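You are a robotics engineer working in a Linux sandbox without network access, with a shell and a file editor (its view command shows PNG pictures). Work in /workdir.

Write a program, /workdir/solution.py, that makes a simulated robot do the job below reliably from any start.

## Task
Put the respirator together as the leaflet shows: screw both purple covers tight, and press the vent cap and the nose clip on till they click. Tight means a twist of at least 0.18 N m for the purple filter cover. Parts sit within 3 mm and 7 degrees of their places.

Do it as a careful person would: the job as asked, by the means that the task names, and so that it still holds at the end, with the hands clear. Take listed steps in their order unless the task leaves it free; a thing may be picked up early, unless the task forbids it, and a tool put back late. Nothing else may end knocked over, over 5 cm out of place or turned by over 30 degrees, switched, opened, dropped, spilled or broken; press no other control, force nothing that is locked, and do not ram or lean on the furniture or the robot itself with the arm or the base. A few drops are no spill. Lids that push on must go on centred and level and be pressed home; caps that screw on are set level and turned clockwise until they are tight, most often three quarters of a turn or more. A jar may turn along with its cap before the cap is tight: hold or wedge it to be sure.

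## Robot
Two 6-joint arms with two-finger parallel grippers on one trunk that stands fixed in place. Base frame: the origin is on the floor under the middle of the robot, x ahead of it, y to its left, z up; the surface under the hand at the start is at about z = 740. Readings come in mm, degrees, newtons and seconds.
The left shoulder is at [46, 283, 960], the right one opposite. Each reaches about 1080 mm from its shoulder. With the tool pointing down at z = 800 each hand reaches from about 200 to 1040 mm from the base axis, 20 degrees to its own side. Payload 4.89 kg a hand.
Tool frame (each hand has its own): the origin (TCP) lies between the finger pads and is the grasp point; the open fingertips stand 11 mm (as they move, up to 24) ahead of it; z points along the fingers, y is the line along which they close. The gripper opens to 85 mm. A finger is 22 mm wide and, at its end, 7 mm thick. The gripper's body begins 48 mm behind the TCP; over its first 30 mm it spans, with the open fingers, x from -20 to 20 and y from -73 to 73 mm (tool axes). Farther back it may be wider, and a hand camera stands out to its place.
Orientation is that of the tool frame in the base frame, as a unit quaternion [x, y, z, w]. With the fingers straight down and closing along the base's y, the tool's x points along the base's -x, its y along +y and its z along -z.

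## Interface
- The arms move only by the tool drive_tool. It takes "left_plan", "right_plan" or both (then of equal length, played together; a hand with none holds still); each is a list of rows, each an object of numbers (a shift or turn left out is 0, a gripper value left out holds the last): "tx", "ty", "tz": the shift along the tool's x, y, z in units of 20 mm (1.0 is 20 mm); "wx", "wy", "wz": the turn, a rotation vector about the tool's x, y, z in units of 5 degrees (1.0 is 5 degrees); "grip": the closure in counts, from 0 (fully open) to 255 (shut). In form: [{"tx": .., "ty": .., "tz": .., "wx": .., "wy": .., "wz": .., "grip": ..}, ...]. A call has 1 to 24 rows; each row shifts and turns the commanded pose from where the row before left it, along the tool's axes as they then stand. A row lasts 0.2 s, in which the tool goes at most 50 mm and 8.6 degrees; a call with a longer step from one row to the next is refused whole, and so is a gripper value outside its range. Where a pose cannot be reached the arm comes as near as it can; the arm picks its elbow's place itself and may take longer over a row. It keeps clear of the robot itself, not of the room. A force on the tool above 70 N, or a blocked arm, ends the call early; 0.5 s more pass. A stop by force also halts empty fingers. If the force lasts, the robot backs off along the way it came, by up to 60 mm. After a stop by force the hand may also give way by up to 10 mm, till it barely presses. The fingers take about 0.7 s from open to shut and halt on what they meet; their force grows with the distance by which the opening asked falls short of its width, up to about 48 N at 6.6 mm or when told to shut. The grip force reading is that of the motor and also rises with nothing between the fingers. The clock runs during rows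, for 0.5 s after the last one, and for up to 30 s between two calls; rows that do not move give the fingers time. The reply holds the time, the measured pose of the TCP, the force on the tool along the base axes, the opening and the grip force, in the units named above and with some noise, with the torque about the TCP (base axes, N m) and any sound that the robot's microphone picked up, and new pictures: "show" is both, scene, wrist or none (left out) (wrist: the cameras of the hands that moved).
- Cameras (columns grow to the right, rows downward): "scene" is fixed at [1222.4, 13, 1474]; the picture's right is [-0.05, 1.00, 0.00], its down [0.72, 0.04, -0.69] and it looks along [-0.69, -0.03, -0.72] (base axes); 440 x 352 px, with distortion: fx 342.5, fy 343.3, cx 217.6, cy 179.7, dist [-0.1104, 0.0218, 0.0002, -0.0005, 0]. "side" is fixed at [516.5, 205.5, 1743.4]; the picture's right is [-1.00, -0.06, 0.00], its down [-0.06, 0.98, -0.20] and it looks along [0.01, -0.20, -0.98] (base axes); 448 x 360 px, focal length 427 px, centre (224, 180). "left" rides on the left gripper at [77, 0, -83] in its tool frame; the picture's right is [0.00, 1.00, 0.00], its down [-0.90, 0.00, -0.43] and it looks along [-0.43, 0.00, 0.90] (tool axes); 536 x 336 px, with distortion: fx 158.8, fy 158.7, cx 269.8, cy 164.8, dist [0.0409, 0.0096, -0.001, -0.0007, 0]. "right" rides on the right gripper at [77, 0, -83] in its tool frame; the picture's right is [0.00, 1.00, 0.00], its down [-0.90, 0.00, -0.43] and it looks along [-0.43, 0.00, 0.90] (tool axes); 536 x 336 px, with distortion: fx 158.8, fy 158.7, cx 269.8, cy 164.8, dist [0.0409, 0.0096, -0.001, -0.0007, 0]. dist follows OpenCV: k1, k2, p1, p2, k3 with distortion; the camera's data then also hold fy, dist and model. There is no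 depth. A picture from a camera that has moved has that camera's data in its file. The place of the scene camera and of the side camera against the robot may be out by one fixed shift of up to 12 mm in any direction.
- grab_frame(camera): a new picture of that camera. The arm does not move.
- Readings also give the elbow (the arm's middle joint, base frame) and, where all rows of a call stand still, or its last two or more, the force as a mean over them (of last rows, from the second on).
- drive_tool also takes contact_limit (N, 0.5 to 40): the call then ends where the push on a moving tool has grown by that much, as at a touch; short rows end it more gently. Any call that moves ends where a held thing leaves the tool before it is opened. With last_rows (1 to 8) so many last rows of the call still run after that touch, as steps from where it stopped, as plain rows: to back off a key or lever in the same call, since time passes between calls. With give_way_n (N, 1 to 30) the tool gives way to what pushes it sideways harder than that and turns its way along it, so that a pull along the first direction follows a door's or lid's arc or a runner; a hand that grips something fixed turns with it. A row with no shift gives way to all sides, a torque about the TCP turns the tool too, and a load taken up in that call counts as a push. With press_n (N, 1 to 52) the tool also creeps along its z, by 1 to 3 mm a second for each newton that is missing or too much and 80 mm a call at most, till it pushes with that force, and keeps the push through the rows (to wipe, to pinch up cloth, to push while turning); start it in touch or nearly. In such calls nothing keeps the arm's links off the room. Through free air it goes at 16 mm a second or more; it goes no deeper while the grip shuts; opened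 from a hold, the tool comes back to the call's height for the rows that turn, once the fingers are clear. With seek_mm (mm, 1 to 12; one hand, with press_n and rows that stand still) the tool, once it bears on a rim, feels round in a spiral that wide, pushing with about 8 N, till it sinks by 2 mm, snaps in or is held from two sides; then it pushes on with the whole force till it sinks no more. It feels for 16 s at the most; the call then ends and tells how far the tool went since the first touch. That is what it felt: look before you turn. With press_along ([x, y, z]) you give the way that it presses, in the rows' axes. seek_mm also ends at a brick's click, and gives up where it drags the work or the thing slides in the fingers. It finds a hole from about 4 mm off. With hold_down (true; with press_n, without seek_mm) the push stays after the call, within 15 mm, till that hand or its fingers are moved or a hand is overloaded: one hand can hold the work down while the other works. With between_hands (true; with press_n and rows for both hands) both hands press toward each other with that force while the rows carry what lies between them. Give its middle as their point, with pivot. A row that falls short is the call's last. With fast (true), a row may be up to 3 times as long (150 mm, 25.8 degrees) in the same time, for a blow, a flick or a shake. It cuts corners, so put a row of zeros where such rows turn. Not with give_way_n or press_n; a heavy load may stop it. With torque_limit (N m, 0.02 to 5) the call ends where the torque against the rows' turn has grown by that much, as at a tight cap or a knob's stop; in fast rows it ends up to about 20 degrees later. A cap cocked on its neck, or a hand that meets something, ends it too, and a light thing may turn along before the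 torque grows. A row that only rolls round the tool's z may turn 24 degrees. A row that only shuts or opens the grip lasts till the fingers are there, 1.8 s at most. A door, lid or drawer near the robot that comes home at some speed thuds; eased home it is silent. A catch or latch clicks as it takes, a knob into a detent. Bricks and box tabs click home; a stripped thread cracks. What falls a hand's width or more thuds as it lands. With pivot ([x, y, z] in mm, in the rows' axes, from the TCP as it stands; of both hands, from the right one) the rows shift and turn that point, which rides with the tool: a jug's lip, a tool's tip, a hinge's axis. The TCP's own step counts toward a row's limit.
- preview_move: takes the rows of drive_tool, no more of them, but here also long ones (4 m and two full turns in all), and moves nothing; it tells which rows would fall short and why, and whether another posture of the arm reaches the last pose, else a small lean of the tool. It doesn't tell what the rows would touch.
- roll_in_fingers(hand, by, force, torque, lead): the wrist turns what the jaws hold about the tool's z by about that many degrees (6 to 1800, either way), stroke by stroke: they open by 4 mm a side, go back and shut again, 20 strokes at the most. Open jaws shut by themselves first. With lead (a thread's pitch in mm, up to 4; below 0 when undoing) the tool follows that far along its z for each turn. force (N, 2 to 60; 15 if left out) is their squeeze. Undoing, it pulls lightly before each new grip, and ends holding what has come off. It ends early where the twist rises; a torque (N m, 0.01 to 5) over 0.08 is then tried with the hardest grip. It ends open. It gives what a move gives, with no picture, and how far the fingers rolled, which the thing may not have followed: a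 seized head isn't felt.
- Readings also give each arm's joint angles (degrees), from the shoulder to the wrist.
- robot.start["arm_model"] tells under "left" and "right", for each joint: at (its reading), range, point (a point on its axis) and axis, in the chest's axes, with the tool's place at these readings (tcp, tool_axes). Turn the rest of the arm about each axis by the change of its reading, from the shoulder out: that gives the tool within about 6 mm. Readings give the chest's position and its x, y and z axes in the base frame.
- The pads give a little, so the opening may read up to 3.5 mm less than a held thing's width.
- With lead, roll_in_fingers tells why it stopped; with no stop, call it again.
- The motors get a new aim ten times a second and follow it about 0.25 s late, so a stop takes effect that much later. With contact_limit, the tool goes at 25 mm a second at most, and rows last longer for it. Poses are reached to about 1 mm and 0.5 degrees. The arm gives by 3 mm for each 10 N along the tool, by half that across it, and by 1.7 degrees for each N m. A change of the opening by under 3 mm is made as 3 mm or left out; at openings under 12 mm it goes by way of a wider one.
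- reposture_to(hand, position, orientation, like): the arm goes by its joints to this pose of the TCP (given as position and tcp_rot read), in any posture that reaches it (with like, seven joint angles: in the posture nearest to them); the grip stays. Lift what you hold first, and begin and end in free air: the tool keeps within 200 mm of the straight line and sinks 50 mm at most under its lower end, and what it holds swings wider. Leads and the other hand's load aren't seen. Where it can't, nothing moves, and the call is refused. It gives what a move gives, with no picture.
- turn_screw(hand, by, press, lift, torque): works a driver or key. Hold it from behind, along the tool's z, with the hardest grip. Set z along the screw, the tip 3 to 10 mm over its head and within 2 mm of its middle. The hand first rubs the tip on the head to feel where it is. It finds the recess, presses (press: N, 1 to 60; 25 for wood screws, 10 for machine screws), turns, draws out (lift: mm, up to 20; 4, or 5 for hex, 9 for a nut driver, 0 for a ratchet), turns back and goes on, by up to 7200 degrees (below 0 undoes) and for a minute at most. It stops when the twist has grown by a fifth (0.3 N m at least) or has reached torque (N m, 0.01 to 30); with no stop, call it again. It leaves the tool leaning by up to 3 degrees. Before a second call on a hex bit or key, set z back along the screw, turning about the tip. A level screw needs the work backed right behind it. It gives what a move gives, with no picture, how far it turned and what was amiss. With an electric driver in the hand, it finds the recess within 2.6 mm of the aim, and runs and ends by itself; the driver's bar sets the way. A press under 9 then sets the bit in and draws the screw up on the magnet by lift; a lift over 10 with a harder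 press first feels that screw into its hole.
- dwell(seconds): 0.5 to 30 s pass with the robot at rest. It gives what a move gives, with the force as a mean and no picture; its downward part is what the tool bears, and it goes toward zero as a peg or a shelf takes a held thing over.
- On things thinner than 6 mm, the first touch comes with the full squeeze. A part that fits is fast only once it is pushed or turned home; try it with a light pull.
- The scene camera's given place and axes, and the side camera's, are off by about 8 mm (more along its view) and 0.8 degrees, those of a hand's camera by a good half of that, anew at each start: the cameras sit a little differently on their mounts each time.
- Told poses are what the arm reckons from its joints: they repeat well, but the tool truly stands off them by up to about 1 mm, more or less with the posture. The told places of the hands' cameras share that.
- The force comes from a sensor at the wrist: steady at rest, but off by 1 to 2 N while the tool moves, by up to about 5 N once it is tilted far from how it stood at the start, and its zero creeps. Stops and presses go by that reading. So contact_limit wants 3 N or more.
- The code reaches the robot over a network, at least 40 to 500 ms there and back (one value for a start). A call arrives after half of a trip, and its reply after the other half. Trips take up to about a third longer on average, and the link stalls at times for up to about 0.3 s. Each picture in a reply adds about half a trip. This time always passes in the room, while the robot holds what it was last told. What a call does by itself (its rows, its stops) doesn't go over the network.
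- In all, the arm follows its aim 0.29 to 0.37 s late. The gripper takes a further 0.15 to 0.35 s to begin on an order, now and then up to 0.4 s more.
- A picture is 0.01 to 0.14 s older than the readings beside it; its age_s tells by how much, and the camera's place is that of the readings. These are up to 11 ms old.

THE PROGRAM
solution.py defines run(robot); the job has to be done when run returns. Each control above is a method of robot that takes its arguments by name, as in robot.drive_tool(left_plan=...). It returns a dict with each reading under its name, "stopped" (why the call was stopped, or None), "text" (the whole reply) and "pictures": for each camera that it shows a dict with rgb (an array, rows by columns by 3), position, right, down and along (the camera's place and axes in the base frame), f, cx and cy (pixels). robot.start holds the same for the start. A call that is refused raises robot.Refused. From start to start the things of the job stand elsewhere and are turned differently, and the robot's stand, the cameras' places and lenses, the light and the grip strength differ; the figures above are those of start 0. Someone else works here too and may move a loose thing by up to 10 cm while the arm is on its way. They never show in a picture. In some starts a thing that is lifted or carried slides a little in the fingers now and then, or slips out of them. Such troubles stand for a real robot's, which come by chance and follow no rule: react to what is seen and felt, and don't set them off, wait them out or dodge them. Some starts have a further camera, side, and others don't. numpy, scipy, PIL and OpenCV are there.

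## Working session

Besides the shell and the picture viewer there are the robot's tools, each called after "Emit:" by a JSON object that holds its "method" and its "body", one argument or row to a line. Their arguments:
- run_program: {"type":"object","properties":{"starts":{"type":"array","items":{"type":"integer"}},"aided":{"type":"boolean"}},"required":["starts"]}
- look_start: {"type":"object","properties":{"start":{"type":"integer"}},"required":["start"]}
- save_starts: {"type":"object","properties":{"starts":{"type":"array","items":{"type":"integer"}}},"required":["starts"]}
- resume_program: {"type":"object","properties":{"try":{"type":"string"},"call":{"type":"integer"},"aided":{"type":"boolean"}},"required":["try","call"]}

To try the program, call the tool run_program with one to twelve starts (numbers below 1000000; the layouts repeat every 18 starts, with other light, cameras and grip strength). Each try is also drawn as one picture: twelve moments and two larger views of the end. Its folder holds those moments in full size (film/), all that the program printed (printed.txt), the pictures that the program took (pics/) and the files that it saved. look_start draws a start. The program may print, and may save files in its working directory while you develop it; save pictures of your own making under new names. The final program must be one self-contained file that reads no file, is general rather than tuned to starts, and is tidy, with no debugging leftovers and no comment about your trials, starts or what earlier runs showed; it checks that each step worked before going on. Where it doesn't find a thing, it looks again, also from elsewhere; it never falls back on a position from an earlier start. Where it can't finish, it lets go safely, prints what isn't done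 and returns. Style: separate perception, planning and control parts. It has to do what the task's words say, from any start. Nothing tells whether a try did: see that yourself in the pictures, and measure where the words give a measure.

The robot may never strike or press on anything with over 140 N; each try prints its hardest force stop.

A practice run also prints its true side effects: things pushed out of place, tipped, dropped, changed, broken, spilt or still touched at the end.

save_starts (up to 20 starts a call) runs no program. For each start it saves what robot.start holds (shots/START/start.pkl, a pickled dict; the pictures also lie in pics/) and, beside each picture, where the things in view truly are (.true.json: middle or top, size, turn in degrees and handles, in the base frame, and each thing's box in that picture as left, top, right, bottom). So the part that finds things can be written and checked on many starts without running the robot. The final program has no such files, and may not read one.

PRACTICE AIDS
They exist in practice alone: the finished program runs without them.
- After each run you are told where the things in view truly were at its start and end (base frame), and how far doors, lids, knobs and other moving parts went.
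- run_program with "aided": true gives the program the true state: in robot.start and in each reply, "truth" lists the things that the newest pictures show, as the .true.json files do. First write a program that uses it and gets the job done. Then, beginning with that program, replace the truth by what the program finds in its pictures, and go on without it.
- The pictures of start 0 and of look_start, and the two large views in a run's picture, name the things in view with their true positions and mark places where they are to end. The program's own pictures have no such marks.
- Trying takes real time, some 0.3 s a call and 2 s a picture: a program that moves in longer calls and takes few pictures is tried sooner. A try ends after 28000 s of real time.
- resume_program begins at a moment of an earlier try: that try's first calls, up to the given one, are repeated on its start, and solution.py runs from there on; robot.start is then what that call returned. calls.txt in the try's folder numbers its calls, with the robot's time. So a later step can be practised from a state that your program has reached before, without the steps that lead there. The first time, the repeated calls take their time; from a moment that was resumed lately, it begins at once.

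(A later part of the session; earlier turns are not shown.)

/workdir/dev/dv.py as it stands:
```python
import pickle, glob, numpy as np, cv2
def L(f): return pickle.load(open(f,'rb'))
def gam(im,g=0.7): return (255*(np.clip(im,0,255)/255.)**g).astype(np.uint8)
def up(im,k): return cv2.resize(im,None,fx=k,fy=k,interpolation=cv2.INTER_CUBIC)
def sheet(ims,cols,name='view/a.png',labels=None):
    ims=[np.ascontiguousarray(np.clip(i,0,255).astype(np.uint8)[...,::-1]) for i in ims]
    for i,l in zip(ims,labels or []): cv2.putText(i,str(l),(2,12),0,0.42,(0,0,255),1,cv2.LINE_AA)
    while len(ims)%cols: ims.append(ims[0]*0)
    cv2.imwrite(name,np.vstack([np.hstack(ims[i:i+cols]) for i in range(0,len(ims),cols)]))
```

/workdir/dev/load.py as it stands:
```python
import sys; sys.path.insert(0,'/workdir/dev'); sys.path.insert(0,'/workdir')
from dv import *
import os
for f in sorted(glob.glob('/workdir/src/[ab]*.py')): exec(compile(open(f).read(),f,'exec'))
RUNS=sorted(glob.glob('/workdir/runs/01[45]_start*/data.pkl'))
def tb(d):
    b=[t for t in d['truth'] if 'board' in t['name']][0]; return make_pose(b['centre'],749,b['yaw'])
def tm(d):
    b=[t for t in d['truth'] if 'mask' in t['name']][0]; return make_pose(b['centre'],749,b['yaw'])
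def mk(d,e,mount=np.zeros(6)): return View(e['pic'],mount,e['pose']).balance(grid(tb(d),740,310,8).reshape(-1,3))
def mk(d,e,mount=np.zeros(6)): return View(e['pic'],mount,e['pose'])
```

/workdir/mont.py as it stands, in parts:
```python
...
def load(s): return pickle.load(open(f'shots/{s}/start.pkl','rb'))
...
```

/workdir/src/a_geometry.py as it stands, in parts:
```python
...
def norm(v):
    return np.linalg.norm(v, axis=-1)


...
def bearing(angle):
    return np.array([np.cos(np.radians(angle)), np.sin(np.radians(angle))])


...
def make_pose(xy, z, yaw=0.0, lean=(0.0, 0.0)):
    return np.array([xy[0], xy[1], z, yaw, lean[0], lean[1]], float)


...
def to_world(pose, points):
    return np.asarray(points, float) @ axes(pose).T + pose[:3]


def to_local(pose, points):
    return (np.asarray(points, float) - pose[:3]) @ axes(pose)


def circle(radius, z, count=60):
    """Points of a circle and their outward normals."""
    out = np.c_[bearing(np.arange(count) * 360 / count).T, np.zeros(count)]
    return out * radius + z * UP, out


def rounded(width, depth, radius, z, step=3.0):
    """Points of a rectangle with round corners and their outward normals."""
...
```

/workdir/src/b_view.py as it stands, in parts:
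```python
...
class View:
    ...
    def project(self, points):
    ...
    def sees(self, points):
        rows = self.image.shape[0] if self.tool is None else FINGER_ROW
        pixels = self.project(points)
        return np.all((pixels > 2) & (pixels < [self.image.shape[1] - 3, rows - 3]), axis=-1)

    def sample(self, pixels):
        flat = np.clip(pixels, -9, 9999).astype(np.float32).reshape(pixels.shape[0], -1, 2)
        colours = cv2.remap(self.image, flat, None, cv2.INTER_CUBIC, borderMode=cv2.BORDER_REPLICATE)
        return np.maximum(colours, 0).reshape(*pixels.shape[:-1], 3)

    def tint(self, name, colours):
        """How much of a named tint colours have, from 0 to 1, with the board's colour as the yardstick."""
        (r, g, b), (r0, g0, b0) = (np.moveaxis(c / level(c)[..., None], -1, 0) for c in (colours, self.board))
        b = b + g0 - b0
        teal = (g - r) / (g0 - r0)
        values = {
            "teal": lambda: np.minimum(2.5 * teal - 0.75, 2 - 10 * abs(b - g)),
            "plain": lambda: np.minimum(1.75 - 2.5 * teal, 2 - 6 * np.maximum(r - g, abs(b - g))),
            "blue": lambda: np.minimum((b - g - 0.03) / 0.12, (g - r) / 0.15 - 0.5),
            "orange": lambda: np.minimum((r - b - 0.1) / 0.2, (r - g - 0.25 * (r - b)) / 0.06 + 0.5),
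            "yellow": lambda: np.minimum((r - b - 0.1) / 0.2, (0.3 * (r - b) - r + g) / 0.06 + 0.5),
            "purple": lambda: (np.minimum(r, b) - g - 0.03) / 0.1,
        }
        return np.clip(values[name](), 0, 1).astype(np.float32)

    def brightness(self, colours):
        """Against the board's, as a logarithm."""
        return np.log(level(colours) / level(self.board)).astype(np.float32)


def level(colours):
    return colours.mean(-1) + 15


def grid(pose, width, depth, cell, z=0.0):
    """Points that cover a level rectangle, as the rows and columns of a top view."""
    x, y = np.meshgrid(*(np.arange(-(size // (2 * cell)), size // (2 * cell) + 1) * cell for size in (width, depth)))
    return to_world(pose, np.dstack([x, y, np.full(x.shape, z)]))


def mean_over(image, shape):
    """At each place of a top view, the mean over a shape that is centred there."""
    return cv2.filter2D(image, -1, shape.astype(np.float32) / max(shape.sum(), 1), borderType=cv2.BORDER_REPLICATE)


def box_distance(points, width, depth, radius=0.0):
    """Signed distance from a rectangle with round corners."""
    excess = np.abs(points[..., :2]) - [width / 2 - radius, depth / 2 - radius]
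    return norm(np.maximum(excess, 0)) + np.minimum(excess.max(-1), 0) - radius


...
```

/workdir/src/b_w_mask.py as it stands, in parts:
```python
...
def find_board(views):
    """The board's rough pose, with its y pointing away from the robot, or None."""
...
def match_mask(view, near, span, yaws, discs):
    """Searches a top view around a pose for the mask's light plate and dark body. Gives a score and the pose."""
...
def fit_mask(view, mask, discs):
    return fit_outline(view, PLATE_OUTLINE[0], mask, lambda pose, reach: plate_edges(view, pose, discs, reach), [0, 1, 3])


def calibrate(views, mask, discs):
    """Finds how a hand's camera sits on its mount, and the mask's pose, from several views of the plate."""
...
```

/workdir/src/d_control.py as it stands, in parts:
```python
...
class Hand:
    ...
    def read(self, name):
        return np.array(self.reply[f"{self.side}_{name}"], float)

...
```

View /workdir/view/a.png

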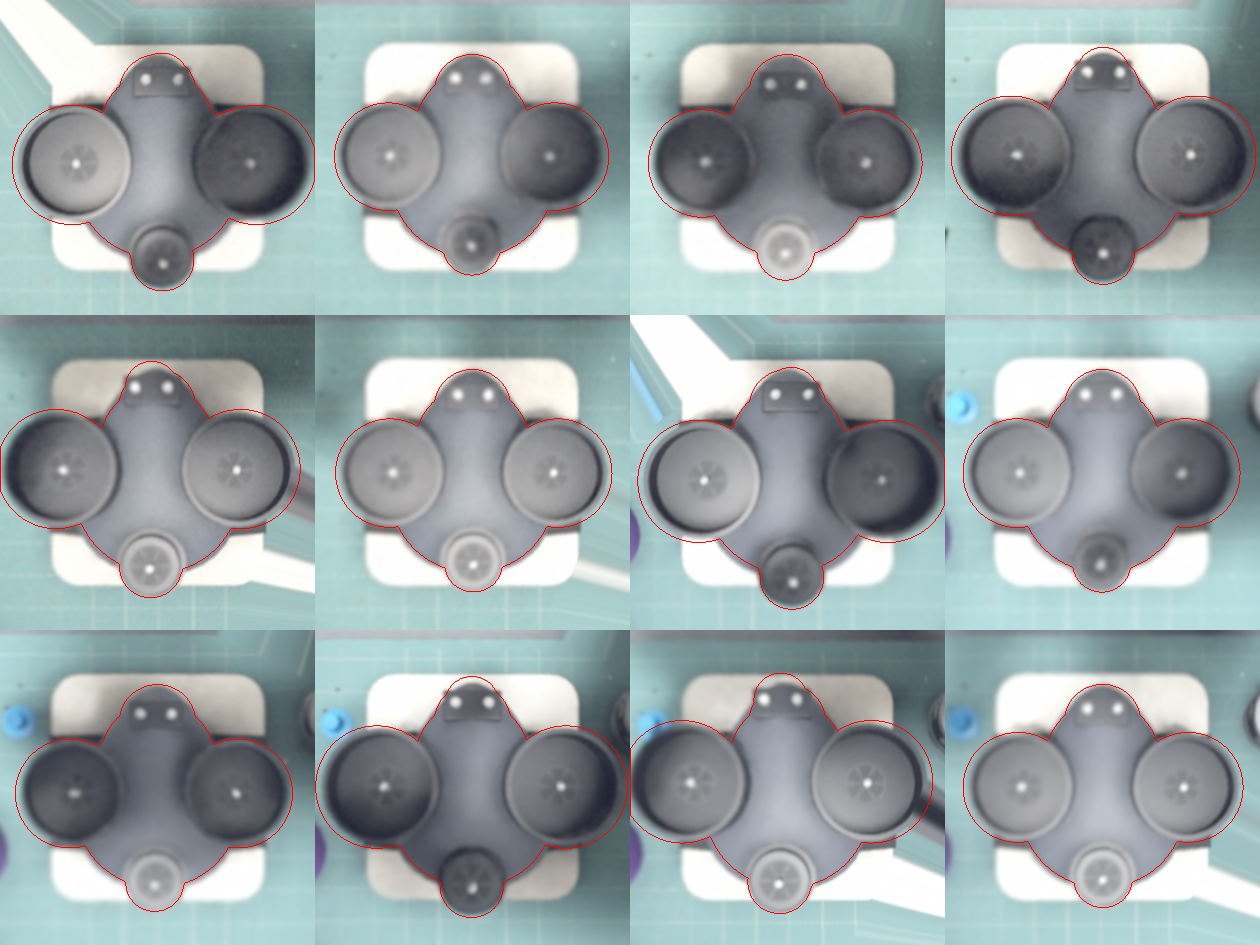

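```bash
cd /workdir; cat > dev/t_cal.py <<'E'
exec(open('dev/load.py').read())
import time
np.set_printoptions(suppress=True,linewidth=220,precision=2)
out={}; allp=[]
for f in RUNS:
    d=L(f); M=tm(d); o={}
    for side in('right','left'):
        vs=[mk(d,e) for e in d['log'] if e['tag']=='plate' and e['side']==side]; t=time.time()
        near=M+[8,-9,0,0,0,0]; sc=[match_mask(vs[0],near,35,M[3]+k+np.arange(-44,45,4),MASK_BODY) for k in(0,90,180,270)]
        mount,m,q=calibrate(vs,sc[0][1],MASK_BODY); per=[fit_mask(v,m,MASK_BODY) for v in vs]; o[side]=(mount,m)
        res=[]
        for P in [(46,0,76),(-46,0,76),(0,-52,76),(9,46,68),(-9,46,68)]:
            px=[]
            for v in vs:
                c=v.project(to_world(m,P)); g=c+np.dstack(np.meshgrid(np.arange(-3,3.01,.1),np.arange(-3,3.01,.1))); b=v.sample(g).mean(-1); px.append(g.reshape(-1,2)[b.argmax()])
            s=least_squares(lambda x:np.concatenate([v.project(to_world(m,x))-p for v,p in zip(vs,px)]),P,loss='cauchy',f_scale=.3); res.append(s.x-P)
        allp.append(res)
        print(f.split('start')[1][:2],side[0],np.array([x[0] for x in sc]),mount,(m-M)[[0,1,3]],round(q,2),'per view',np.array([norm((p[0]-m)[:2]) for p in per]).max().round(2),min(p[1] for p in per).round(2),round(time.time()-t,1),np.array(res)[:,:2].mean(0))
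    out[f]=o
allp=np.array(allp); print(allp.mean(0),allp.std(0))
pickle.dump(out,open('dev/mounts.pkl','wb'))
E
python3 dev/t_cal.py
```

```text
19 r [1.34 0.83 1.26 0.73] [ 2.71 -3.8   2.99 -0.09  0.25 -0.06] [ 0.07 -0.67 -0.09] 0.55 per view 0.39 0.46 5.2 [ 0.07 -0.21]
19 l [1.19 0.7  1.06 0.65] [ 2.23  2.72 -2.38  0.4   0.01 -0.01] [-0.6   0.03 -0.04] 0.59 per view 0.23 0.45 3.7 [0.04 0.19]
26 r [1.32 0.81 1.23 0.69] [ 6.27  4.87  5.46 -0.37 -0.11  0.49] [0.5  0.04 0.13] 0.56 per view 0.22 0.44 4.3 [-0.22 -0.1 ]
26 l [1.23 0.74 1.12 0.72] [-6.09  2.03 -1.25  0.11 -0.11  0.04] [-0.71  0.8   0.15] 0.61 per view 0.42 0.49 3.6 [0.32 0.06]
21 r [1.35 0.84 1.25 0.73] [-0.11  5.21 -4.51 -0.7   0.04  0.32] [-0.19 -0.84 -0.  ] 0.58 per view 0.36 0.49 5.1 [ 0.11 -0.18]
21 l [1.18 0.73 1.06 0.73] [ 6.79 -3.01 -2.59 -0.1   0.05  0.18] [-0.33 -0.81  0.01] 0.6 per view 0.33 0.47 5.6 [-0.11 -0.17]
24 r [1.29 0.65 1.07 0.73] [-3.04 -0.44 -2.24 -0.31  0.07  0.04] [-1.07  1.17  0.07] 0.5 per view 0.32 0.38 4.0 [-0.13  0.05]
24 l [1.05 0.62 0.93 0.7 ] [ 4.33  5.26  0.67 -0.15 -0.24 -0.36] [ 0.41  0.14 -0.15] 0.52 per view 0.54 0.35 3.6 [-0.15  0.65]
27 r [1.43 0.87 1.3  0.75] [-6.59  5.19  1.75 -0.5   0.42 -0.17] [-1.15  1.38  0.1 ] 0.57 per view 0.27 0.47 3.8 [-0.08 -0.05]
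27 l [1.17 0.73 1.05 0.74] [-1.   -6.03 -2.17  0.03 -0.06 -0.06] [-0.04  0.89 -0.05] 0.59 per view 0.3 0.46 3.6 [0.02 0.1 ]
28 r [1.4  0.84 1.3  0.73] [-0.72  2.12 -5.01 -0.21  0.61  0.31] [-0.34 -0.89  0.05] 0.59 per view 0.34 0.47 3.9 [ 0.15 -0.22]
28 l [1.21 0.74 1.1  0.74] [-5.21 -1.55 -4.11 -0.11  0.02  0.61] [-0.1  -0.28  0.05] 0.6 per view 0.21 0.49 4.0 [0.09 0.19]
31 r [1.3  0.64 1.21 0.69] [ 2.04 -2.56  4.91 -0.56  0.51 -0.15] [ 0.43  0.91 -0.43] 0.55 per view 0.49 0.32 4.1 [0.15 0.42]
31 l [1.17 0.67 1.09 0.73] [ 2.62  6.5  -0.58 -0.11 -0.23 -0.09] [ 0.95 -0.58 -0.37] 0.59 per view 0.29 0.43 5.1 [0.24 0.48]
32 r [1.37 0.81 1.26 0.69] [-1.59  1.62  3.25 -0.46 -0.11  0.55] [0.08 0.45 0.27] 0.57 per view 0.2 0.47 5.1 [ 0.11 -0.3 ]
32 l [1.2  0.77 1.08 0.77] [ 1.4   1.44 -6.71  0.23  0.2   0.34] [0.7  0.79 0.07] 0.61 per view 0.36 0.5 4.5 [0.22 0.45]
35 r [1.39 0.81 1.26 0.7 ] [ 0.28  1.13 -1.58 -0.3   0.22 -0.19] [-1.45 -0.41  0.12] 0.57 per view 0.44 0.46 3.8 [-0.27 -0.14]
35 l [1.2  0.72 1.09 0.71] [-0.81 -0.43 -0.58 -0.19  0.11 -0.24] [-0.35  0.76  0.33] 0.58 per view 0.24 0.47 5.2 [-0.29 -0.61]
38 r [1.24 0.73 1.17 0.64] [ 1.17 -1.27  6.14 -0.32  0.05  0.44] [-0.09  0.35 -0.13] 0.55 per view 0.67 0.45 5.6 [0.21 0.07]
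38 l [1.27 0.72 1.14 0.71] [ 2.51  3.72 -1.59 -0.08 -0.13 -0.52] [-0.08 -0.17  0.16] 0.61 per view 0.24 0.49 4.9 [0.17 0.11]
41 r [1.4  0.69 1.37 0.72] [-2.02 -5.47 -7.91 -0.08  0.57  0.2 ] [-0.16  0.33  0.11] 0.58 per view 0.39 0.31 4.0 [-0.09  0.09]
41 l [1.07 0.56 1.05 0.67] [-1.88 -6.41 -3.65 -0.   -0.11 -0.21] [ 0.04 -0.6  -0.12] 0.57 per view 0.28 0.42 3.7 [0.07 0.09]
47 r [1.43 0.81 1.31 0.71] [ 1.09 -1.28 -1.49  0.1   1.1  -0.5 ] [ 0.25 -0.57  0.18] 0.57 per view 0.17 0.45 3.9 [-0.21 -0.09]
47 l [1.09 0.69 0.98 0.64] [ 1.05  0.95 10.3  -0.34 -0.04 -0.41] [-0.   -0.17  0.07] 0.57 per view 0.31 0.46 3.5 [ 0.25 -0.37]
[[ 0.29 -0.1  -2.62]
 [-0.22 -0.01 -2.62]
 [ 0.05 -0.39 -0.77]
 [ 0.1   0.32 -1.48]
 [-0.08  0.3  -1.53]] [[0.42 0.21 1.62]
 [0.38 0.26 1.34]
 [0.2  0.57 1.82]
 [0.31 0.64 2.31]
 [0.27 0.58 2.5 ]]
```

```bash
cd /workdir; cat > dev/t_top.py <<'E'
exec(open('dev/load.py').read())
MO=L('dev/mounts.pkl'); ims=[]; lab=[]
H={'blue':2,'orange':13,'grey':26,'white':13,'purple':30,'silver':21,'yellow':10}
for kind in H:
    for f in RUNS:
        d=L(f); es=[e for e in d['log'] if e['tag']=='top' and e['name'].startswith(kind)]
        e=es[0]; v=mk(d,e,MO[f][e['side']][0]); g=grid(make_pose(e['at'],749,-135),100,100,.8,H[kind])
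        ims.append(gam(v.sample(v.project(g)),.8)[::-1])
sheet(ims,12)
E
python3 dev/t_top.py
```

```text
(no output)
```

View /workdir/view/a.png

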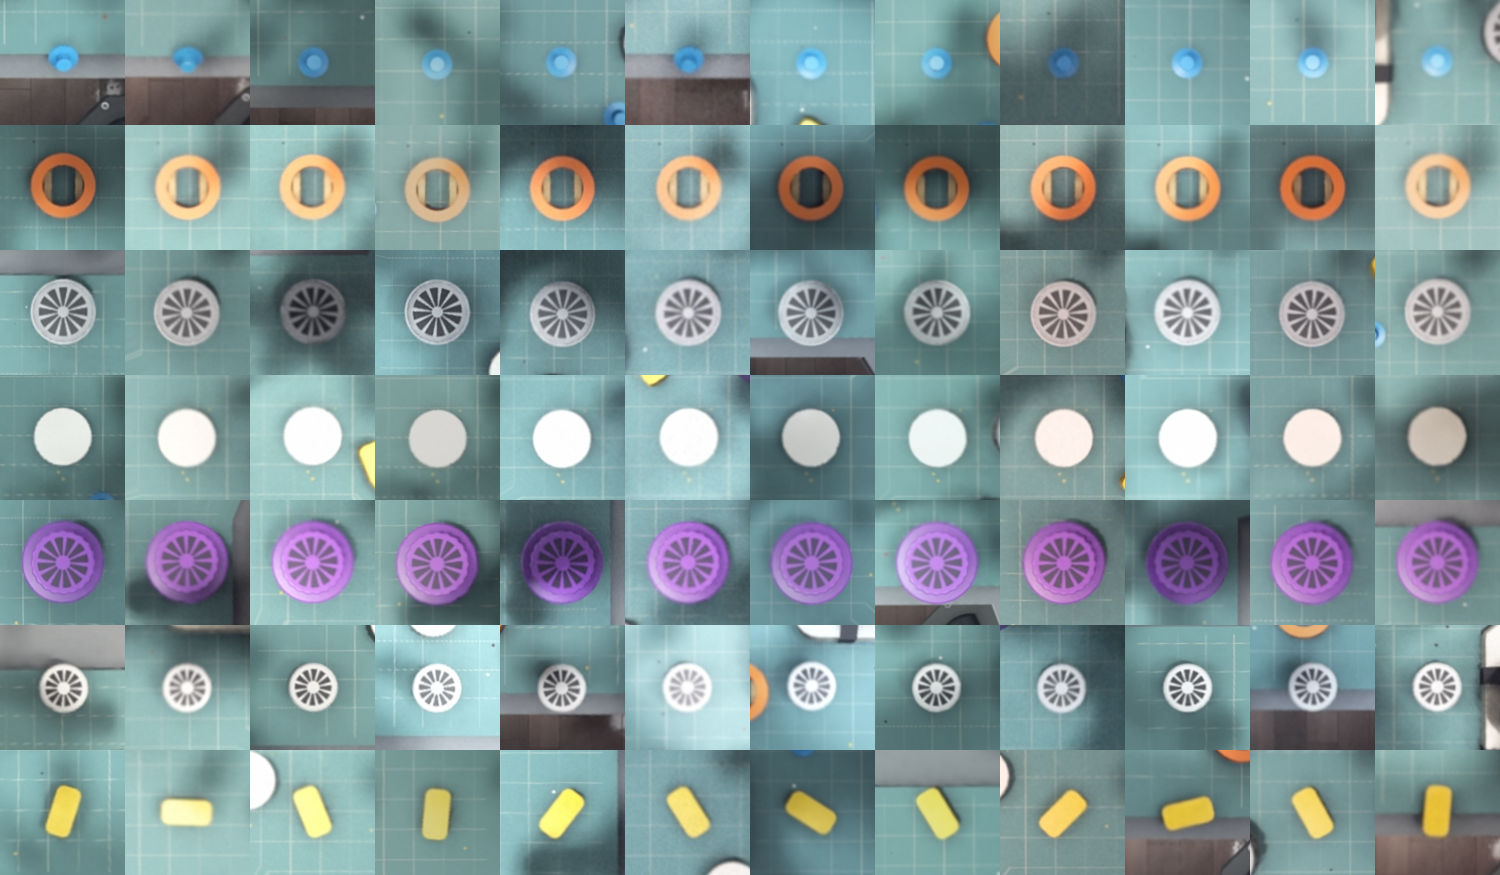

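```bash
cd /workdir; python3 - <<'E'
s=open('src/b_view.py').read()
a=s.index('            "orange": lambda'); b=s.index('            "purple"')
s=s[:a]+'''            "orange": lambda: np.minimum((r - b - 0.08) / 0.15, (r - g - 0.2 * (r - b)) / 0.06 + 0.5),
            "yellow": lambda: np.minimum((r - b - 0.08) / 0.2, (0.33 * (r - b) - r + g) / 0.06 + 0.5),
'''+s[b:]
open('src/b_view.py','w').write(s)
E
cat > dev/t_col.py <<'E'
exec(open('dev/load.py').read())
np.set_printoptions(suppress=True,linewidth=220,precision=2)
MO=L('dev/mounts.pkl')
for kind,r,z in (('orange',20,13),('yellow',4,12),('rail',0,8),('blue',7,2),('purple',28,30),('white',10,13),('grey',23,26),('silver',17.5,21)):
    out=[]
    for f in RUNS:
        d=L(f)
        for e in d['log']:
            if e['tag']=='top' and e['name'].startswith(kind if kind!='rail' else 'orange'):
                v=mk(d,e,MO[f][e['side']][0]); p=to_world(make_pose(e['at'],749,-135),circle(r,z,12)[0] if kind!='rail' else [[12,0,8],[-12,0,8],[12,2,8],[-12,2,8]])
                c=np.median(v.sample(v.project(p)),0); n=c/level(c); n0=v.board/level(v.board); b=n[2]+n0[1]-n0[2]
                out.append([n[0]-b,n[0]-n[1],(n[0]-n[1])/(n[0]-b),b-n[1],v.brightness(c),n0[1]-n0[0]])
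    out=np.array(out); print(kind,'r-b r-g ratio b-g light teal0\n',np.percentile(out,[0,10,50,90,100],axis=0))
E
python3 dev/t_col.py
```

```text
orange r-b r-g ratio b-g light teal0
 [[ 0.18  0.02  0.13 -0.43 -0.33  0.2 ]
 [ 0.31  0.1   0.31 -0.41 -0.21  0.22]
 [ 0.76  0.38  0.51 -0.35  0.13  0.28]
 [ 1.19  0.79  0.67 -0.2   0.19  0.32]
 [ 1.32  0.9   0.71 -0.15  0.2   0.34]]
yellow r-b r-g ratio b-g light teal0
 [[ 0.29  0.    0.   -0.86 -0.08  0.21]
 [ 0.47  0.01  0.01 -0.84 -0.06  0.23]
 [ 0.74  0.13  0.16 -0.6   0.23  0.27]
 [ 1.08  0.24  0.25 -0.46  0.37  0.31]
 [ 1.13  0.28  0.28 -0.28  0.39  0.32]]
rail r-b r-g ratio b-g light teal0
 [[ 0.2   0.02  0.11 -0.29 -0.55  0.2 ]
 [ 0.25  0.04  0.17 -0.28 -0.31  0.22]
 [ 0.42  0.16  0.39 -0.25  0.15  0.28]
 [ 0.51  0.25  0.51 -0.2   0.19  0.32]
 [ 0.55  0.29  0.53 -0.17  0.23  0.34]]
blue r-b r-g ratio b-g light teal0
 [[-1.04 -0.59  0.47  0.18 -0.59  0.2 ]
 [-1.   -0.57  0.51  0.23 -0.36  0.23]
 [-0.88 -0.51  0.6   0.35  0.05  0.28]
 [-0.66 -0.44  0.67  0.47  0.18  0.32]
 [-0.57 -0.39  0.69  0.51  0.48  0.33]]
purple r-b r-g ratio b-g light teal0
 [[-0.42  0.23 -2.76  0.47 -0.93  0.2 ]
 [-0.38  0.29 -1.82  0.53 -0.48  0.24]
 [-0.27  0.34 -1.19  0.62 -0.04  0.28]
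 [-0.19  0.41 -0.87  0.73  0.06  0.32]
 [-0.15  0.42 -0.68  0.78  0.39  0.32]]
white r-b r-g ratio b-g light teal0
 [[-0.04 -0.04 -5.04 -0.08  0.14  0.21]
 [-0.01 -0.03 -2.54 -0.06  0.33  0.24]
 [ 0.02 -0.    0.15 -0.02  0.42  0.28]
 [ 0.07  0.05  1.4   0.01  0.59  0.32]
 [ 0.13  0.07  2.7   0.02  0.62  0.33]]
grey r-b r-g ratio b-g light teal0
 [[-0.07 -0.06 -0.89 -0.01 -0.45  0.21]
 [-0.07 -0.05  0.23 -0.   -0.05  0.24]
 [-0.03 -0.03  0.73  0.01  0.26  0.29]
 [ 0.01  0.03  1.4   0.02  0.41  0.32]
 [ 0.08  0.09  1.81  0.04  0.45  0.33]]
silver r-b r-g ratio b-g light teal0
 [[ -0.04  -0.05 -25.76  -0.05   0.18   0.2 ]
 [ -0.02  -0.04  -1.2   -0.02   0.22   0.25]
 [  0.    -0.01   0.87  -0.01   0.44   0.29]
 [  0.01   0.01   1.5    0.     0.47   0.31]
 [  0.02   0.02   2.78   0.     0.6    0.32]]
```

```bash
cd /workdir; python3 - <<'E'
s=open('src/b_view.py').read()
a=s.index('            "orange": lambda'); b=s.index('            "purple"')
s=s[:a]+'''            "warm": lambda: np.minimum((r - b - 0.07) / 0.15, (g - b - 0.04) / 0.08),
'''+s[b:]
s=s.replace('"purple": lambda: (np.minimum(r, b) - g - 0.03) / 0.1,','"purple": lambda: np.minimum((r - g - 0.04) / 0.1, (b - g - 0.1) / 0.15),')
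s=s.replace('"blue": lambda: np.minimum((b - g - 0.03) / 0.12, (g - r) / 0.15 - 0.5),','"blue": lambda: np.minimum((b - g - 0.05) / 0.12, (g - r - 0.12) / 0.15),')
open('src/b_view.py','w').write(s)
E
cat > src/b_x_parts.py <<'E'


# ---- Loose parts. ----

@dataclass(frozen=True)
class Kind:
    """A kind of part. Its outline lies `face` above its foot."""
    name: str
    count: int
    tint: str
    width: float
    face: float
    height: float
    length: float = 0.0                     # of a part that isn't round
    bore: float = 0.0
    spokes: tuple = ()                      # radii between which its top has dark slots
    stand: float = 0.0                      # height of the rails that it is laid out on

    @property
    def radius(self):
        return np.hypot(self.width, self.length) / 2

    def distance(self, points):
        """Signed distance from the outline."""
        if self.length:
            return box_distance(points, self.length, self.width, 5.0)
        return norm(points[..., :2]) - self.width / 2

    def outline(self):
        if self.length:
            return rounded(self.length, self.width, 5.0, self.face, 2.0)
        return circle(self.width / 2, self.face)


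VALVE = Kind("valve disc", 3, "blue", 24.0, 1.7, 11.0)
RING = Kind("sealing ring", 2, "warm", 51.0, 5.0, 5.0, bore=31.0, stand=8.0)
CLIP = Kind("nose clip", 1, "warm", 20.0, 12.0, 12.0, length=40.0)
CAP = Kind("vent cap", 1, "plain", 39.0, 21.0, 21.0, spokes=(6.0, 15.0))
CARTRIDGE = Kind("filter cartridge", 2, "plain", 52.0, 26.0, 26.0, spokes=(8.0, 20.0))
DISC = Kind("filter disc", 2, "plain", 46.0, 5.0, 5.0, stand=8.0)
COVER = Kind("filter cover", 2, "purple", 66.0, 28.0, 41.0)
KINDS = (VALVE, RING, CLIP, CAP, CARTRIDGE, DISC, COVER)


@dataclass(eq=False)
class Part:
    kind: Kind
    pose: np.ndarray
    score: float = 1.0


def match_part(view, kind, points, yaw):
    """How well each place of a top view fits as the middle of a part's outline."""
    colours = view.sample(view.project(points))
    tint, light = view.tint(kind.tint, colours), view.brightness(colours)
    offsets = to_local(make_pose((0, 0), 0, yaw), grid(np.zeros(6), 90, 90, norm(points[0, 1] - points[0, 0])))
    distance, radius = kind.distance(offsets), norm(offsets)
    inside, around = (distance < -1) & (radius >= kind.bore / 2), (distance > 3) & (distance < 9)
    score = mean_over(tint, inside) - 0.8 * mean_over(tint, around)
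    if kind.tint == "plain":
        first, last = kind.spokes or (6.0, 17.0)
        rim = mean_over(light, (radius > last) & (distance < -1))
        slots = rim - mean_over(light, (radius > first) & (radius < last))
        shows = (slots + 0.02) / 0.1 if kind.spokes else np.minimum(1.5 - np.abs(slots) / 0.08, (rim - mean_over(light, around)) / 0.15)
        score *= np.clip(shows, 0, 1)
    return score


def find_parts(views, area, size, cell=2.0):
    """All parts that views from above show in an area, the clearest first."""
    found = []
    for kind in KINDS:
        points = grid(make_pose(area, area[2]), *[2 * np.abs(to_world(make_pose((0, 0), 0, area[3]), rounded(*size, 1, 0)[0]))[:, k].max() + 90 for k in (0, 1)], cell, kind.stand + kind.face)
        weights = []
        for view in views:
            slant = norm((view.eye - points)[..., :2]) / (view.eye - points)[..., 2]
            whole = cv2.erode(view.sees(points).astype(np.uint8), np.ones((int(kind.width / cell) + 3,) * 2))
            weights.append(whole * np.exp(-(slant / 0.5) ** 2))
        yaws = np.arange(0, 180, 15) if kind.length else [0]
        scores = np.array([sum(match_part(view, kind, points, yaw) * weight for view, weight in zip(views, weights))
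                           for yaw in yaws]) / np.maximum(sum(weights), 0.02)
        best = scores.max(0) * (box_distance(to_local(area, points), *size) < 0)
        for row, column in np.argwhere((best > 0.3) & (best == cv2.dilate(best, np.ones((7, 7))))):
            pose = make_pose(points[row, column], area[2] + kind.stand, yaws[scores[:, row, column].argmax()])
            found.append(Part(kind, pose, best[row, column]))
    parts = []
    for part in sorted(found, key=lambda part: -part.score):
        if all(norm((part.pose - other.pose)[:2]) > 0.4 * (part.kind.width + other.kind.width) for other in parts):
            parts.append(part)
    return parts, found
E
cat >> dev/load.py <<'E'
NAME={'blue':VALVE,'orange':RING,'yellow':CLIP,'silver':CAP,'grey':CARTRIDGE,'white':DISC,'purple':COVER}
def tparts(d): return [(NAME[t['name'].split()[0]],t) for t in d['truth'] if t['name'].split()[0] in NAME and t['name'].endswith(NAME[t['name'].split()[0]].name)]
np.set_printoptions(suppress=True,linewidth=220,precision=2)
E
cat > dev/t_find.py <<'E'
exec(open('dev/load.py').read())
import time
MO=L('dev/mounts.pkl'); sc={k.name:[] for k in KINDS}
for f in RUNS:
    d=L(f); vs=[mk(d,e,MO[f][e['side']][0]) for e in d['log'] if e['tag']=='survey']; t=time.time(); B=find_board(vs); t1=time.time()
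    parts,found=find_parts(vs,B,(820,380)); M=MO[f]['right'][1]; T=tparts(d)
    print(f[-16:-9],(B-tb(d))[[0,1,3]],round(t1-t,1),round(time.time()-t1,1),len(T),end=' ')
    for k,t in T:
        near=[p for p in found if norm(p.pose[:2]-t['centre'][:2])<10]; me=[p for p in near if p.kind is k]; ot=max([p.score for p in near if p.kind is not k]+[0])
        if not me: print('MISS',k.name,to_local(B,t['centre']),end=' '); continue
        sc[k.name].append((me[0].score,me[0].score-ot,norm(me[0].pose[:2]-t['centre'][:2])))
    for p in parts:
        if not any(k is p.kind and norm(p.pose[:2]-t['centre'][:2])<10 for k,t in T) and box_distance(to_local(M,p.pose[:3]),*PLATE)>5: print('FALSE',p.kind.name,round(p.score,2),to_local(B,p.pose[:3])[:2].round(),end=' ')
    print()
for k,v in sc.items(): v=np.array(v); print(k,len(v),'score',np.percentile(v[:,0],[0,10,50]),'margin',np.percentile(v[:,1],[0,10,50]),'err',v[:,2].max().round(1))
E
python3 dev/t_find.py
```

```text
start19 [ -2.  -3. 360.] 0.9 5.0 13 MISS filter cover [-335.88  -86.97   20.  ] FALSE filter cover 0.47 [-317.  -85.] FALSE filter cartridge 0.47 [ 233. -174.] FALSE filter cartridge 0.43 [-267. -174.] FALSE vent cap 0.41 [ 137. -171.] FALSE vent cap 0.41 [ -11. -173.] FALSE filter cartridge 0.41 [ -74. -173.] FALSE vent cap 0.41 [ 318. -171.] FALSE vent cap 0.41 [-74. 170.] FALSE vent cap 0.41 [-37. 170.] FALSE vent cap 0.4 [ 33. 171.] FALSE vent cap 0.4 [-153.  170.] FALSE vent cap 0.4 [-119.  170.] FALSE vent cap 0.4 [ 69. 171.] FALSE vent cap 0.4 [ 283. -173.] FALSE vent cap 0.4 [  23. -173.] FALSE filter cartridge 0.4 [-146. -174.] FALSE filter cartridge 0.4 [  74. -173.] FALSE filter cartridge 0.4 [-197. -171.] FALSE vent cap 0.39 [204. 173.] FALSE vent cap 0.31 [-307.  168.] 
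start26 [ -9.  -4. 360.] 0.9 5.5 13 MISS filter cover [328.1  -72.12  20.  ] FALSE vent cap 0.5 [ 105. -167.] FALSE vent cap 0.47 [  54. -170.] FALSE vent cap 0.46 [-201. -170.] FALSE filter cartridge 0.45 [ 263. -170.] FALSE vent cap 0.43 [-250. -171.] FALSE vent cap 0.42 [ 180. -168.] FALSE vent cap 0.41 [ -71. -170.] FALSE vent cap 0.41 [-283. -170.] FALSE vent cap 0.41 [   4. -168.] FALSE vent cap 0.4 [-151. -171.] FALSE vent cap 0.4 [-330. -171.] FALSE vent cap 0.4 [-112. -171.] FALSE vent cap 0.4 [ -35. -168.] FALSE vent cap 0.4 [-147.  173.] FALSE filter cartridge 0.39 [-47. 174.] FALSE filter cartridge 0.39 [-93. 175.] FALSE filter cartridge 0.36 [  3. 178.] FALSE filter cartridge 0.32 [ 59. 181.] 
start21 [ -4.  -1. 360.] 1.1 5.8 13 FALSE filter cartridge 0.41 [ 197. -171.] FALSE vent cap 0.41 [ -65. -170.] FALSE filter cartridge 0.41 [  81. -171.] FALSE filter cartridge 0.41 [ 308. -173.] FALSE vent cap 0.41 [-192. -170.] FALSE vent cap 0.41 [-132.  174.] FALSE filter cartridge 0.39 [ -16. -171.] FALSE vent cap 0.39 [-175.  173.] FALSE vent cap 0.39 [-93. 175.] FALSE filter cartridge 0.39 [-34. 175.] FALSE filter cartridge 0.39 [-150. -170.] FALSE filter cartridge 0.39 [-260. -170.] FALSE filter cartridge 0.38 [ 130. -173.] FALSE filter cartridge 0.38 [ 257. -173.] FALSE filter cartridge 0.37 [-283.  178.] FALSE vent cap 0.34 [-109. -171.] FALSE filter cartridge 0.34 [ 13. 180.] FALSE filter cartridge 0.31 [-324. -174.] 
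start24 [ -7.  -6. 360.] 0.8 4.8 13 FALSE filter cartridge 0.42 [ 307. -174.] FALSE vent cap 0.41 [ 115. -171.] FALSE vent cap 0.41 [-205. -171.] FALSE vent cap 0.41 [ 240. -173.] FALSE filter cartridge 0.4 [  75. -174.] FALSE vent cap 0.4 [-281. -171.] FALSE vent cap 0.4 [ -61. -171.] FALSE filter cartridge 0.4 [ 194. -174.] FALSE vent cap 0.4 [ -25. -173.] FALSE filter cartridge 0.4 [-161. -173.] FALSE filter cartridge 0.38 [-113. -173.] FALSE filter cartridge 0.38 [-151.  174.] FALSE filter cartridge 0.38 [  16. -174.] FALSE filter cartridge 0.38 [-103.  177.] FALSE vent cap 0.3 [-318.  168.] 
start27 [  6.   4. 360.] 0.8 4.7 13 MISS filter cover [340.12 -61.52  20.  ] FALSE filter disc 0.53 [ -71. -164.] FALSE vent cap 0.41 [ 246. -173.] FALSE vent cap 0.41 [-124.  170.] FALSE vent cap 0.41 [ 311. -173.] FALSE vent cap 0.4 [-175.  170.] FALSE vent cap 0.4 [-91. 170.] FALSE vent cap 0.4 [ 116. -173.] FALSE vent cap 0.4 [ 11. 190.] FALSE vent cap 0.4 [132. 168.] FALSE vent cap 0.4 [  55. -174.] FALSE vent cap 0.4 [-272. -173.] FALSE vent cap 0.4 [ 148. -174.] FALSE vent cap 0.4 [ 214. -174.] FALSE filter cartridge 0.4 [  -8. -175.] FALSE filter cartridge 0.39 [-191. -174.] FALSE filter cartridge 0.39 [-257.  173.] FALSE filter cartridge 0.38 [-321. -174.] FALSE filter cartridge 0.38 [-143. -174.] FALSE vent cap 0.38 [-42. 167.] FALSE vent cap 0.37 [-105. -173.] FALSE vent cap 0.34 [ 74. 164.] 
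start28 [ -7.  -6. 360.] 0.8 5.1 13 MISS filter cover [-344.36   92.63   20.  ] FALSE vent cap 0.48 [ -48. -173.] FALSE vent cap 0.47 [  18. -174.] FALSE filter cover 0.42 [-324.   89.] FALSE vent cap 0.42 [ 242. -171.] FALSE vent cap 0.42 [ 117. -171.] FALSE filter cartridge 0.42 [  68. -173.] FALSE filter cartridge 0.42 [-277. -173.] FALSE filter cartridge 0.41 [ 307. -174.] FALSE vent cap 0.41 [225. 171.] FALSE vent cap 0.4 [184. 173.] FALSE filter cartridge 0.39 [-156. -173.] FALSE filter cartridge 0.39 [ 188. -174.] FALSE filter cartridge 0.39 [ 42. 173.] FALSE filter cartridge 0.39 [ 89. 174.] FALSE filter cartridge 0.39 [-57. 173.] FALSE filter cartridge 0.38 [-205. -171.] FALSE filter cartridge 0.38 [-105.  175.] FALSE filter cartridge 0.38 [-147.  175.] FALSE filter cartridge 0.37 [139. 170.] 
start31 [-12.  -8. 360.] 0.8 5.2 13 MISS filter cartridge [318.2   50.91  13.  ] FALSE vent cap 0.58 [310.  49.] FALSE vent cap 0.4 [223. 173.] FALSE vent cap 0.4 [-62. 175.] FALSE vent cap 0.4 [ 197. -171.] FALSE vent cap 0.4 [-205. -168.] FALSE vent cap 0.4 [ 231. -171.] FALSE vent cap 0.39 [  92. -171.] FALSE vent cap 0.39 [ -51. -170.] FALSE vent cap 0.39 [-21. 174.] FALSE vent cap 0.39 [-164. -170.] FALSE vent cap 0.39 [-95. 177.] FALSE filter cartridge 0.39 [ 153. -173.] FALSE filter cartridge 0.39 [-294. -170.] FALSE vent cap 0.38 [ 31. 170.] FALSE filter cartridge 0.38 [-123. -171.] FALSE filter cartridge 0.38 [-147.  178.] FALSE filter cartridge 0.38 [ 291. -173.] FALSE vent cap 0.35 [-330.  174.] FALSE filter disc 0.33 [124. 178.] FALSE filter disc 0.32 [ 65. 184.] FALSE filter cartridge 0.32 [   8. -175.] 
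start32 [  1.   1. 360.] 1.3 6.8 13 MISS filter cover [-338.     48.08   20.  ] FALSE vent cap 0.5 [ 235. -173.] FALSE vent cap 0.49 [ 100. -174.] FALSE vent cap 0.47 [ 167. -175.] FALSE vent cap 0.41 [-197. -174.] FALSE filter cover 0.41 [-318.   47.] FALSE vent cap 0.4 [-126.  171.] FALSE vent cap 0.4 [ -18. -174.] FALSE vent cap 0.4 [-276. -174.] FALSE vent cap 0.4 [ -58. -174.] FALSE vent cap 0.39 [  24. -174.] FALSE vent cap 0.39 [-160.  168.] FALSE filter cartridge 0.39 [-148. -174.] FALSE filter cartridge 0.39 [-81. 174.] FALSE filter cartridge 0.38 [-322. -175.] FALSE filter cartridge 0.38 [-103. -174.] FALSE vent cap 0.37 [ 321. -174.] FALSE filter cartridge 0.33 [-249.  178.] FALSE vent cap 0.32 [-206.  164.] 
start35 [ -2.  -1. 360.] 1.0 5.5 13 MISS filter cartridge [-333.05 -105.36   13.  ] MISS filter cover [318.2   83.44  20.  ] FALSE filter cover 0.59 [307.  81.] FALSE vent cap 0.58 [-332. -115.] FALSE filter cartridge 0.44 [ 307. -174.] FALSE vent cap 0.4 [-163. -171.] FALSE vent cap 0.4 [ 129. -171.] FALSE vent cap 0.4 [253. 171.] FALSE vent cap 0.39 [   3. -173.] FALSE vent cap 0.39 [ -45. -173.] FALSE vent cap 0.39 [-209. -173.] FALSE filter cartridge 0.39 [-250. -174.] FALSE filter cartridge 0.39 [ 71. 173.] FALSE filter cartridge 0.39 [150. 173.] FALSE filter cartridge 0.38 [ -92. -174.] FALSE filter cartridge 0.38 [215. 173.] FALSE vent cap 0.37 [ 257. -173.] FALSE filter cartridge 0.36 [  75. -171.] FALSE filter cartridge 0.34 [-25. 178.] FALSE filter cartridge 0.33 [ 199. -171.] 
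start38 [ -7.  -6. 360.] 1.2 5.8 13 MISS filter cover [322.44 -38.18  20.  ] FALSE filter cartridge 0.46 [  55. -174.] FALSE vent cap 0.46 [ 124. -173.] FALSE filter cartridge 0.42 [ 300. -175.] FALSE vent cap 0.42 [ 236. -171.] FALSE vent cap 0.41 [-168. -171.] FALSE vent cap 0.41 [-64. 171.] FALSE vent cap 0.4 [105. 170.] FALSE vent cap 0.4 [-112.  171.] FALSE filter cartridge 0.4 [ -13. -174.] FALSE vent cap 0.39 [-204. -173.] FALSE vent cap 0.39 [-238. -173.] FALSE filter cartridge 0.39 [-233.  174.] FALSE filter cartridge 0.39 [-174.  174.] FALSE filter cartridge 0.38 [-276. -174.] FALSE vent cap 0.38 [ 191. -174.] FALSE vent cap 0.37 [-112. -171.] FALSE vent cap 0.36 [-25. 167.] FALSE filter cartridge 0.35 [-280.  178.] FALSE vent cap 0.32 [ 57. 164.] FALSE filter cover 0.32 [298. -33.] 
start41 [  1.   2. 360.] 1.4 8.1 13 FALSE filter disc 0.54 [-139. -161.] FALSE filter cartridge 0.46 [ 324. -174.] FALSE filter cartridge 0.41 [  14. -173.] FALSE vent cap 0.41 [ 68. 170.] FALSE vent cap 0.4 [ 28. 170.] FALSE vent cap 0.4 [ -30. -171.] FALSE vent cap 0.4 [109. 171.] FALSE vent cap 0.4 [-221. -173.] FALSE vent cap 0.39 [ 132. -171.] FALSE filter cartridge 0.39 [-266. -173.] FALSE filter cartridge 0.38 [  86. -171.] FALSE filter cartridge 0.38 [163. 171.] FALSE vent cap 0.37 [ 253. -171.] FALSE filter cartridge 0.37 [ 212. -173.] FALSE filter cartridge 0.36 [-269.  178.] FALSE vent cap 0.35 [-112.  168.] FALSE vent cap 0.34 [-146.  168.] 
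start47 [-10. -11. 360.] 1.5 8.1 13 FALSE filter cartridge 0.48 [ 283. -173.] FALSE vent cap 0.46 [  85. -170.] FALSE vent cap 0.43 [  31. -170.] FALSE filter cartridge 0.41 [ 137. -171.] FALSE vent cap 0.41 [ -64. -171.] FALSE vent cap 0.4 [-98. 171.] FALSE filter cartridge 0.4 [-150. -173.] FALSE vent cap 0.4 [-136.  170.] FALSE filter cartridge 0.4 [-206. -170.] FALSE vent cap 0.4 [ 242. -171.] FALSE vent cap 0.39 [ -18. -171.] FALSE filter cartridge 0.39 [-45. 173.] FALSE vent cap 0.37 [-102. -173.] FALSE filter cartridge 0.35 [ 197. -171.] FALSE filter cartridge 0.33 [-238.  178.] FALSE vent cap 0.3 [-252. -170.] 
valve disc 36 score [0.88 0.96 0.99] margin [0.88 0.96 0.99] err 3.2
sealing ring 24 score [0.98 0.98 0.99] margin [0.6  0.64 0.99] err 2.2
nose clip 12 score [0.89 0.92 1.  ] margin [0.37 0.43 1.  ] err 3.0
vent cap 12 score [0.49 0.54 0.98] margin [-0.05 -0.    0.07] err 5.7
filter cartridge 22 score [0.54 0.7  0.98] margin [0.05 0.23 0.4 ] err 5.0
filter disc 24 score [0.9  0.98 1.  ] margin [0.9  0.98 1.  ] err 2.2
filter cover 17 score [0.71 0.89 1.  ] margin [0.71 0.89 1.  ] err 8.5
```

```bash
cd /workdir; python3 - <<'E'
s=open('src/b_x_parts.py').read()
a=s.index('def match_part')
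s=s[:a]+'''def match_part(view, kind, points, yaws):
    """For each yaw, how well each place of a top view fits as the middle of a part's outline."""
    colours = view.sample(view.project(points))
    tint, light = view.tint(kind.tint, colours), view.brightness(colours)
    scores = []
    for yaw in yaws:
        offsets = grid(make_pose((0, 0), 0, -yaw), kind.radius * 2 + 20, kind.radius * 2 + 20, norm(points[0, 1] - points[0, 0]))
        distance, radius = kind.distance(offsets), norm(offsets)
        inside, around = (distance < -1) & (radius >= kind.bore / 2), (distance > 3) & (distance < 9)
        first, last = kind.spokes or (6.0, 17.0)
        worst = np.inf
        for angle in range(0, 360, 90):
            side = offsets[..., :2] @ bearing(angle) >= 0.6 * radius
            fits = 2 * mean_over(tint, inside & side) - 1
            if kind.tint == "plain":
                rim = mean_over(light, inside & side & (radius > last))
                slots = rim - mean_over(light, side & (radius > first) & (radius < last))
                lighter = rim - mean_over(light, around & side)
                shows = (slots + 0.02) / 0.1 if kind.spokes else np.minimum(1.5 - np.abs(slots) / 0.1, lighter / 0.1)
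                fits = np.minimum(fits, shows)
            worst = np.minimum(worst, fits)
        scores.append(np.clip(worst, 0, 1) * (1 - mean_over(tint, around)))
    return np.array(scores)


def find_parts(views, area, size, cell=2.0):
    """All parts that views from above show in an area, the clearest first."""
    found = []
    for kind in KINDS:
        points = grid(area, size[0] + 90, size[1] + 90, cell, kind.stand + kind.face)
        yaws = np.arange(0, 180, 15) if kind.length else [0]
        scores, total = 0, 0
        for view in views:
            slant = norm((view.eye - points)[..., :2]) / (view.eye - points)[..., 2]
            whole = cv2.erode(view.sees(points).astype(np.uint8), np.ones((int(kind.width / cell) + 1,) * 2))
            weight = whole * np.exp(-(slant / 0.5) ** 2)
            scores, total = scores + match_part(view, kind, points, yaws) * weight, total + weight
        scores = scores / np.maximum(total, 0.02)
        best = scores.max(0) * (box_distance(to_local(area, points), *size) < 0)
        for row, column in np.argwhere((best > 0.15) & (best == cv2.dilate(best, np.ones((7, 7))))):
            pose = make_pose(points[row, column], area[2] + kind.stand, area[3] + yaws[scores[:, row, column].argmax()])
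            found.append(Part(kind, pose, best[row, column]))
    parts = []
    for part in sorted(found, key=lambda part: -part.score):
        if all(norm((part.pose - other.pose)[:2]) > 0.4 * (part.kind.width + other.kind.width) for other in parts):
            parts.append(part)
    return parts, found
'''
open('src/b_x_parts.py','w').write(s)
E
python3 dev/t_find.py
```

```text
start19 [ -2.  -3. 360.] 0.8 3.9 13 FALSE filter cartridge 0.3 [ 238. -174.] FALSE filter cartridge 0.26 [ 132. -174.] FALSE filter cartridge 0.23 [ 326. -174.] FALSE vent cap 0.22 [ 282. -174.] FALSE filter cartridge 0.2 [ -32. -170.] FALSE filter cartridge 0.17 [-134.  170.] 
start26 [ -9.  -4. 360.] 0.7 3.9 13 MISS filter cover [328.1  -72.12  20.  ] FALSE vent cap 0.32 [ 108. -168.] FALSE vent cap 0.28 [ 238. -168.] FALSE vent cap 0.23 [ 272. -168.] FALSE filter cartridge 0.23 [ -52. -174.] FALSE filter cartridge 0.23 [-184. -172.] 
start21 [ -4.  -1. 360.] 1.1 4.8 13 FALSE filter cartridge 0.27 [ -68. -170.] FALSE filter cartridge 0.25 [ 214. -170.] FALSE filter cartridge 0.24 [-192. -170.] FALSE vent cap 0.24 [ 328. -172.] FALSE filter cartridge 0.24 [ 102. -170.] FALSE filter cartridge 0.18 [-332. -168.] FALSE vent cap 0.15 [-176.  172.] 
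start24 [ -7.  -6. 360.] 0.8 3.9 13 FALSE filter cartridge 0.25 [ 318. -176.] FALSE filter cartridge 0.25 [-162. -174.] FALSE filter cartridge 0.25 [ 118. -172.] FALSE filter cartridge 0.25 [ 244. -172.] FALSE filter cartridge 0.22 [ -44. -174.] 
start27 [  6.   4. 360.] 0.7 4.9 13 MISS filter cover [340.12 -61.52  20.  ] FALSE filter cartridge 0.24 [ 262. -176.] FALSE vent cap 0.23 [ 126. -174.] FALSE filter cartridge 0.22 [-160. -174.] FALSE filter cartridge 0.2 [ -34. -174.] FALSE vent cap 0.16 [ 306. -174.] FALSE vent cap 0.16 [  14. -174.] 
start28 [ -7.  -6. 360.] 1.1 5.2 13 FALSE filter cartridge 0.31 [ -58. -172.] FALSE filter cartridge 0.26 [ 224. -172.] FALSE filter cartridge 0.25 [  94. -172.] FALSE filter cartridge 0.24 [ 324. -174.] FALSE filter cartridge 0.16 [-192. -168.] FALSE vent cap 0.15 [-290. -168.] 
start31 [-12.  -8. 360.] 1.1 5.2 13 FALSE filter cartridge 0.23 [ 198. -174.] FALSE vent cap 0.22 [-186. -168.] FALSE filter cartridge 0.22 [ -76. -172.] FALSE vent cap 0.21 [  86. -172.] FALSE filter cartridge 0.19 [-298. -170.] FALSE filter cartridge 0.15 [-336.  174.] 
start32 [  1.   1. 360.] 1.1 4.9 13 FALSE filter cartridge 0.32 [ 234. -174.] FALSE filter cartridge 0.23 [ -38. -174.] FALSE filter cartridge 0.21 [-174. -172.] FALSE vent cap 0.17 [ 328. -174.] FALSE vent cap 0.16 [-172.  168.] 
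start35 [ -2.  -1. 360.] 0.8 4.2 13 FALSE filter cartridge 0.21 [ 302. -172.] FALSE filter cartridge 0.21 [ 126. -168.] FALSE filter cartridge 0.19 [-160. -174.] FALSE vent cap 0.17 [ -20. -172.] FALSE filter cartridge 0.17 [ 248. -168.] 
start38 [ -7.  -6. 360.] 1.0 5.0 13 FALSE filter cartridge 0.25 [ 314. -174.] FALSE filter cartridge 0.24 [ 214. -172.] FALSE filter cartridge 0.24 [-178. -174.] FALSE vent cap 0.23 [ 118. -176.] 
start41 [  1.   2. 360.] 1.0 5.1 13 FALSE filter cartridge 0.27 [ 334. -174.] FALSE filter cartridge 0.2 [ -30. -174.] FALSE filter cartridge 0.19 [ 106. -170.] FALSE vent cap 0.18 [ 264. -168.] 
start47 [-10. -11. 360.] 1.0 5.1 13 FALSE filter cartridge 0.33 [ 280. -172.] FALSE filter cartridge 0.21 [  92. -172.] FALSE filter cartridge 0.21 [ -54. -170.] FALSE vent cap 0.19 [-158.  168.] FALSE filter cartridge 0.18 [ 144. -170.] FALSE vent cap 0.15 [-206. -174.] 
valve disc 36 score [0.6  0.9  0.99] margin [0.6  0.9  0.99] err 3.7
sealing ring 24 score [0.97 0.97 0.99] margin [0.97 0.97 0.99] err 3.6
nose clip 12 score [0.83 0.91 1.  ] margin [0.83 0.91 1.  ] err 2.6
vent cap 12 score [0.25 0.37 0.95] margin [0.25 0.37 0.95] err 2.9
filter cartridge 24 score [0.39 0.59 0.96] margin [0.39 0.59 0.96] err 3.7
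filter disc 24 score [0.89 0.89 0.99] margin [0.82 0.84 0.97] err 2.6
filter cover 22 score [0.46 0.56 0.99] margin [0.46 0.56 0.99] err 8.8
```

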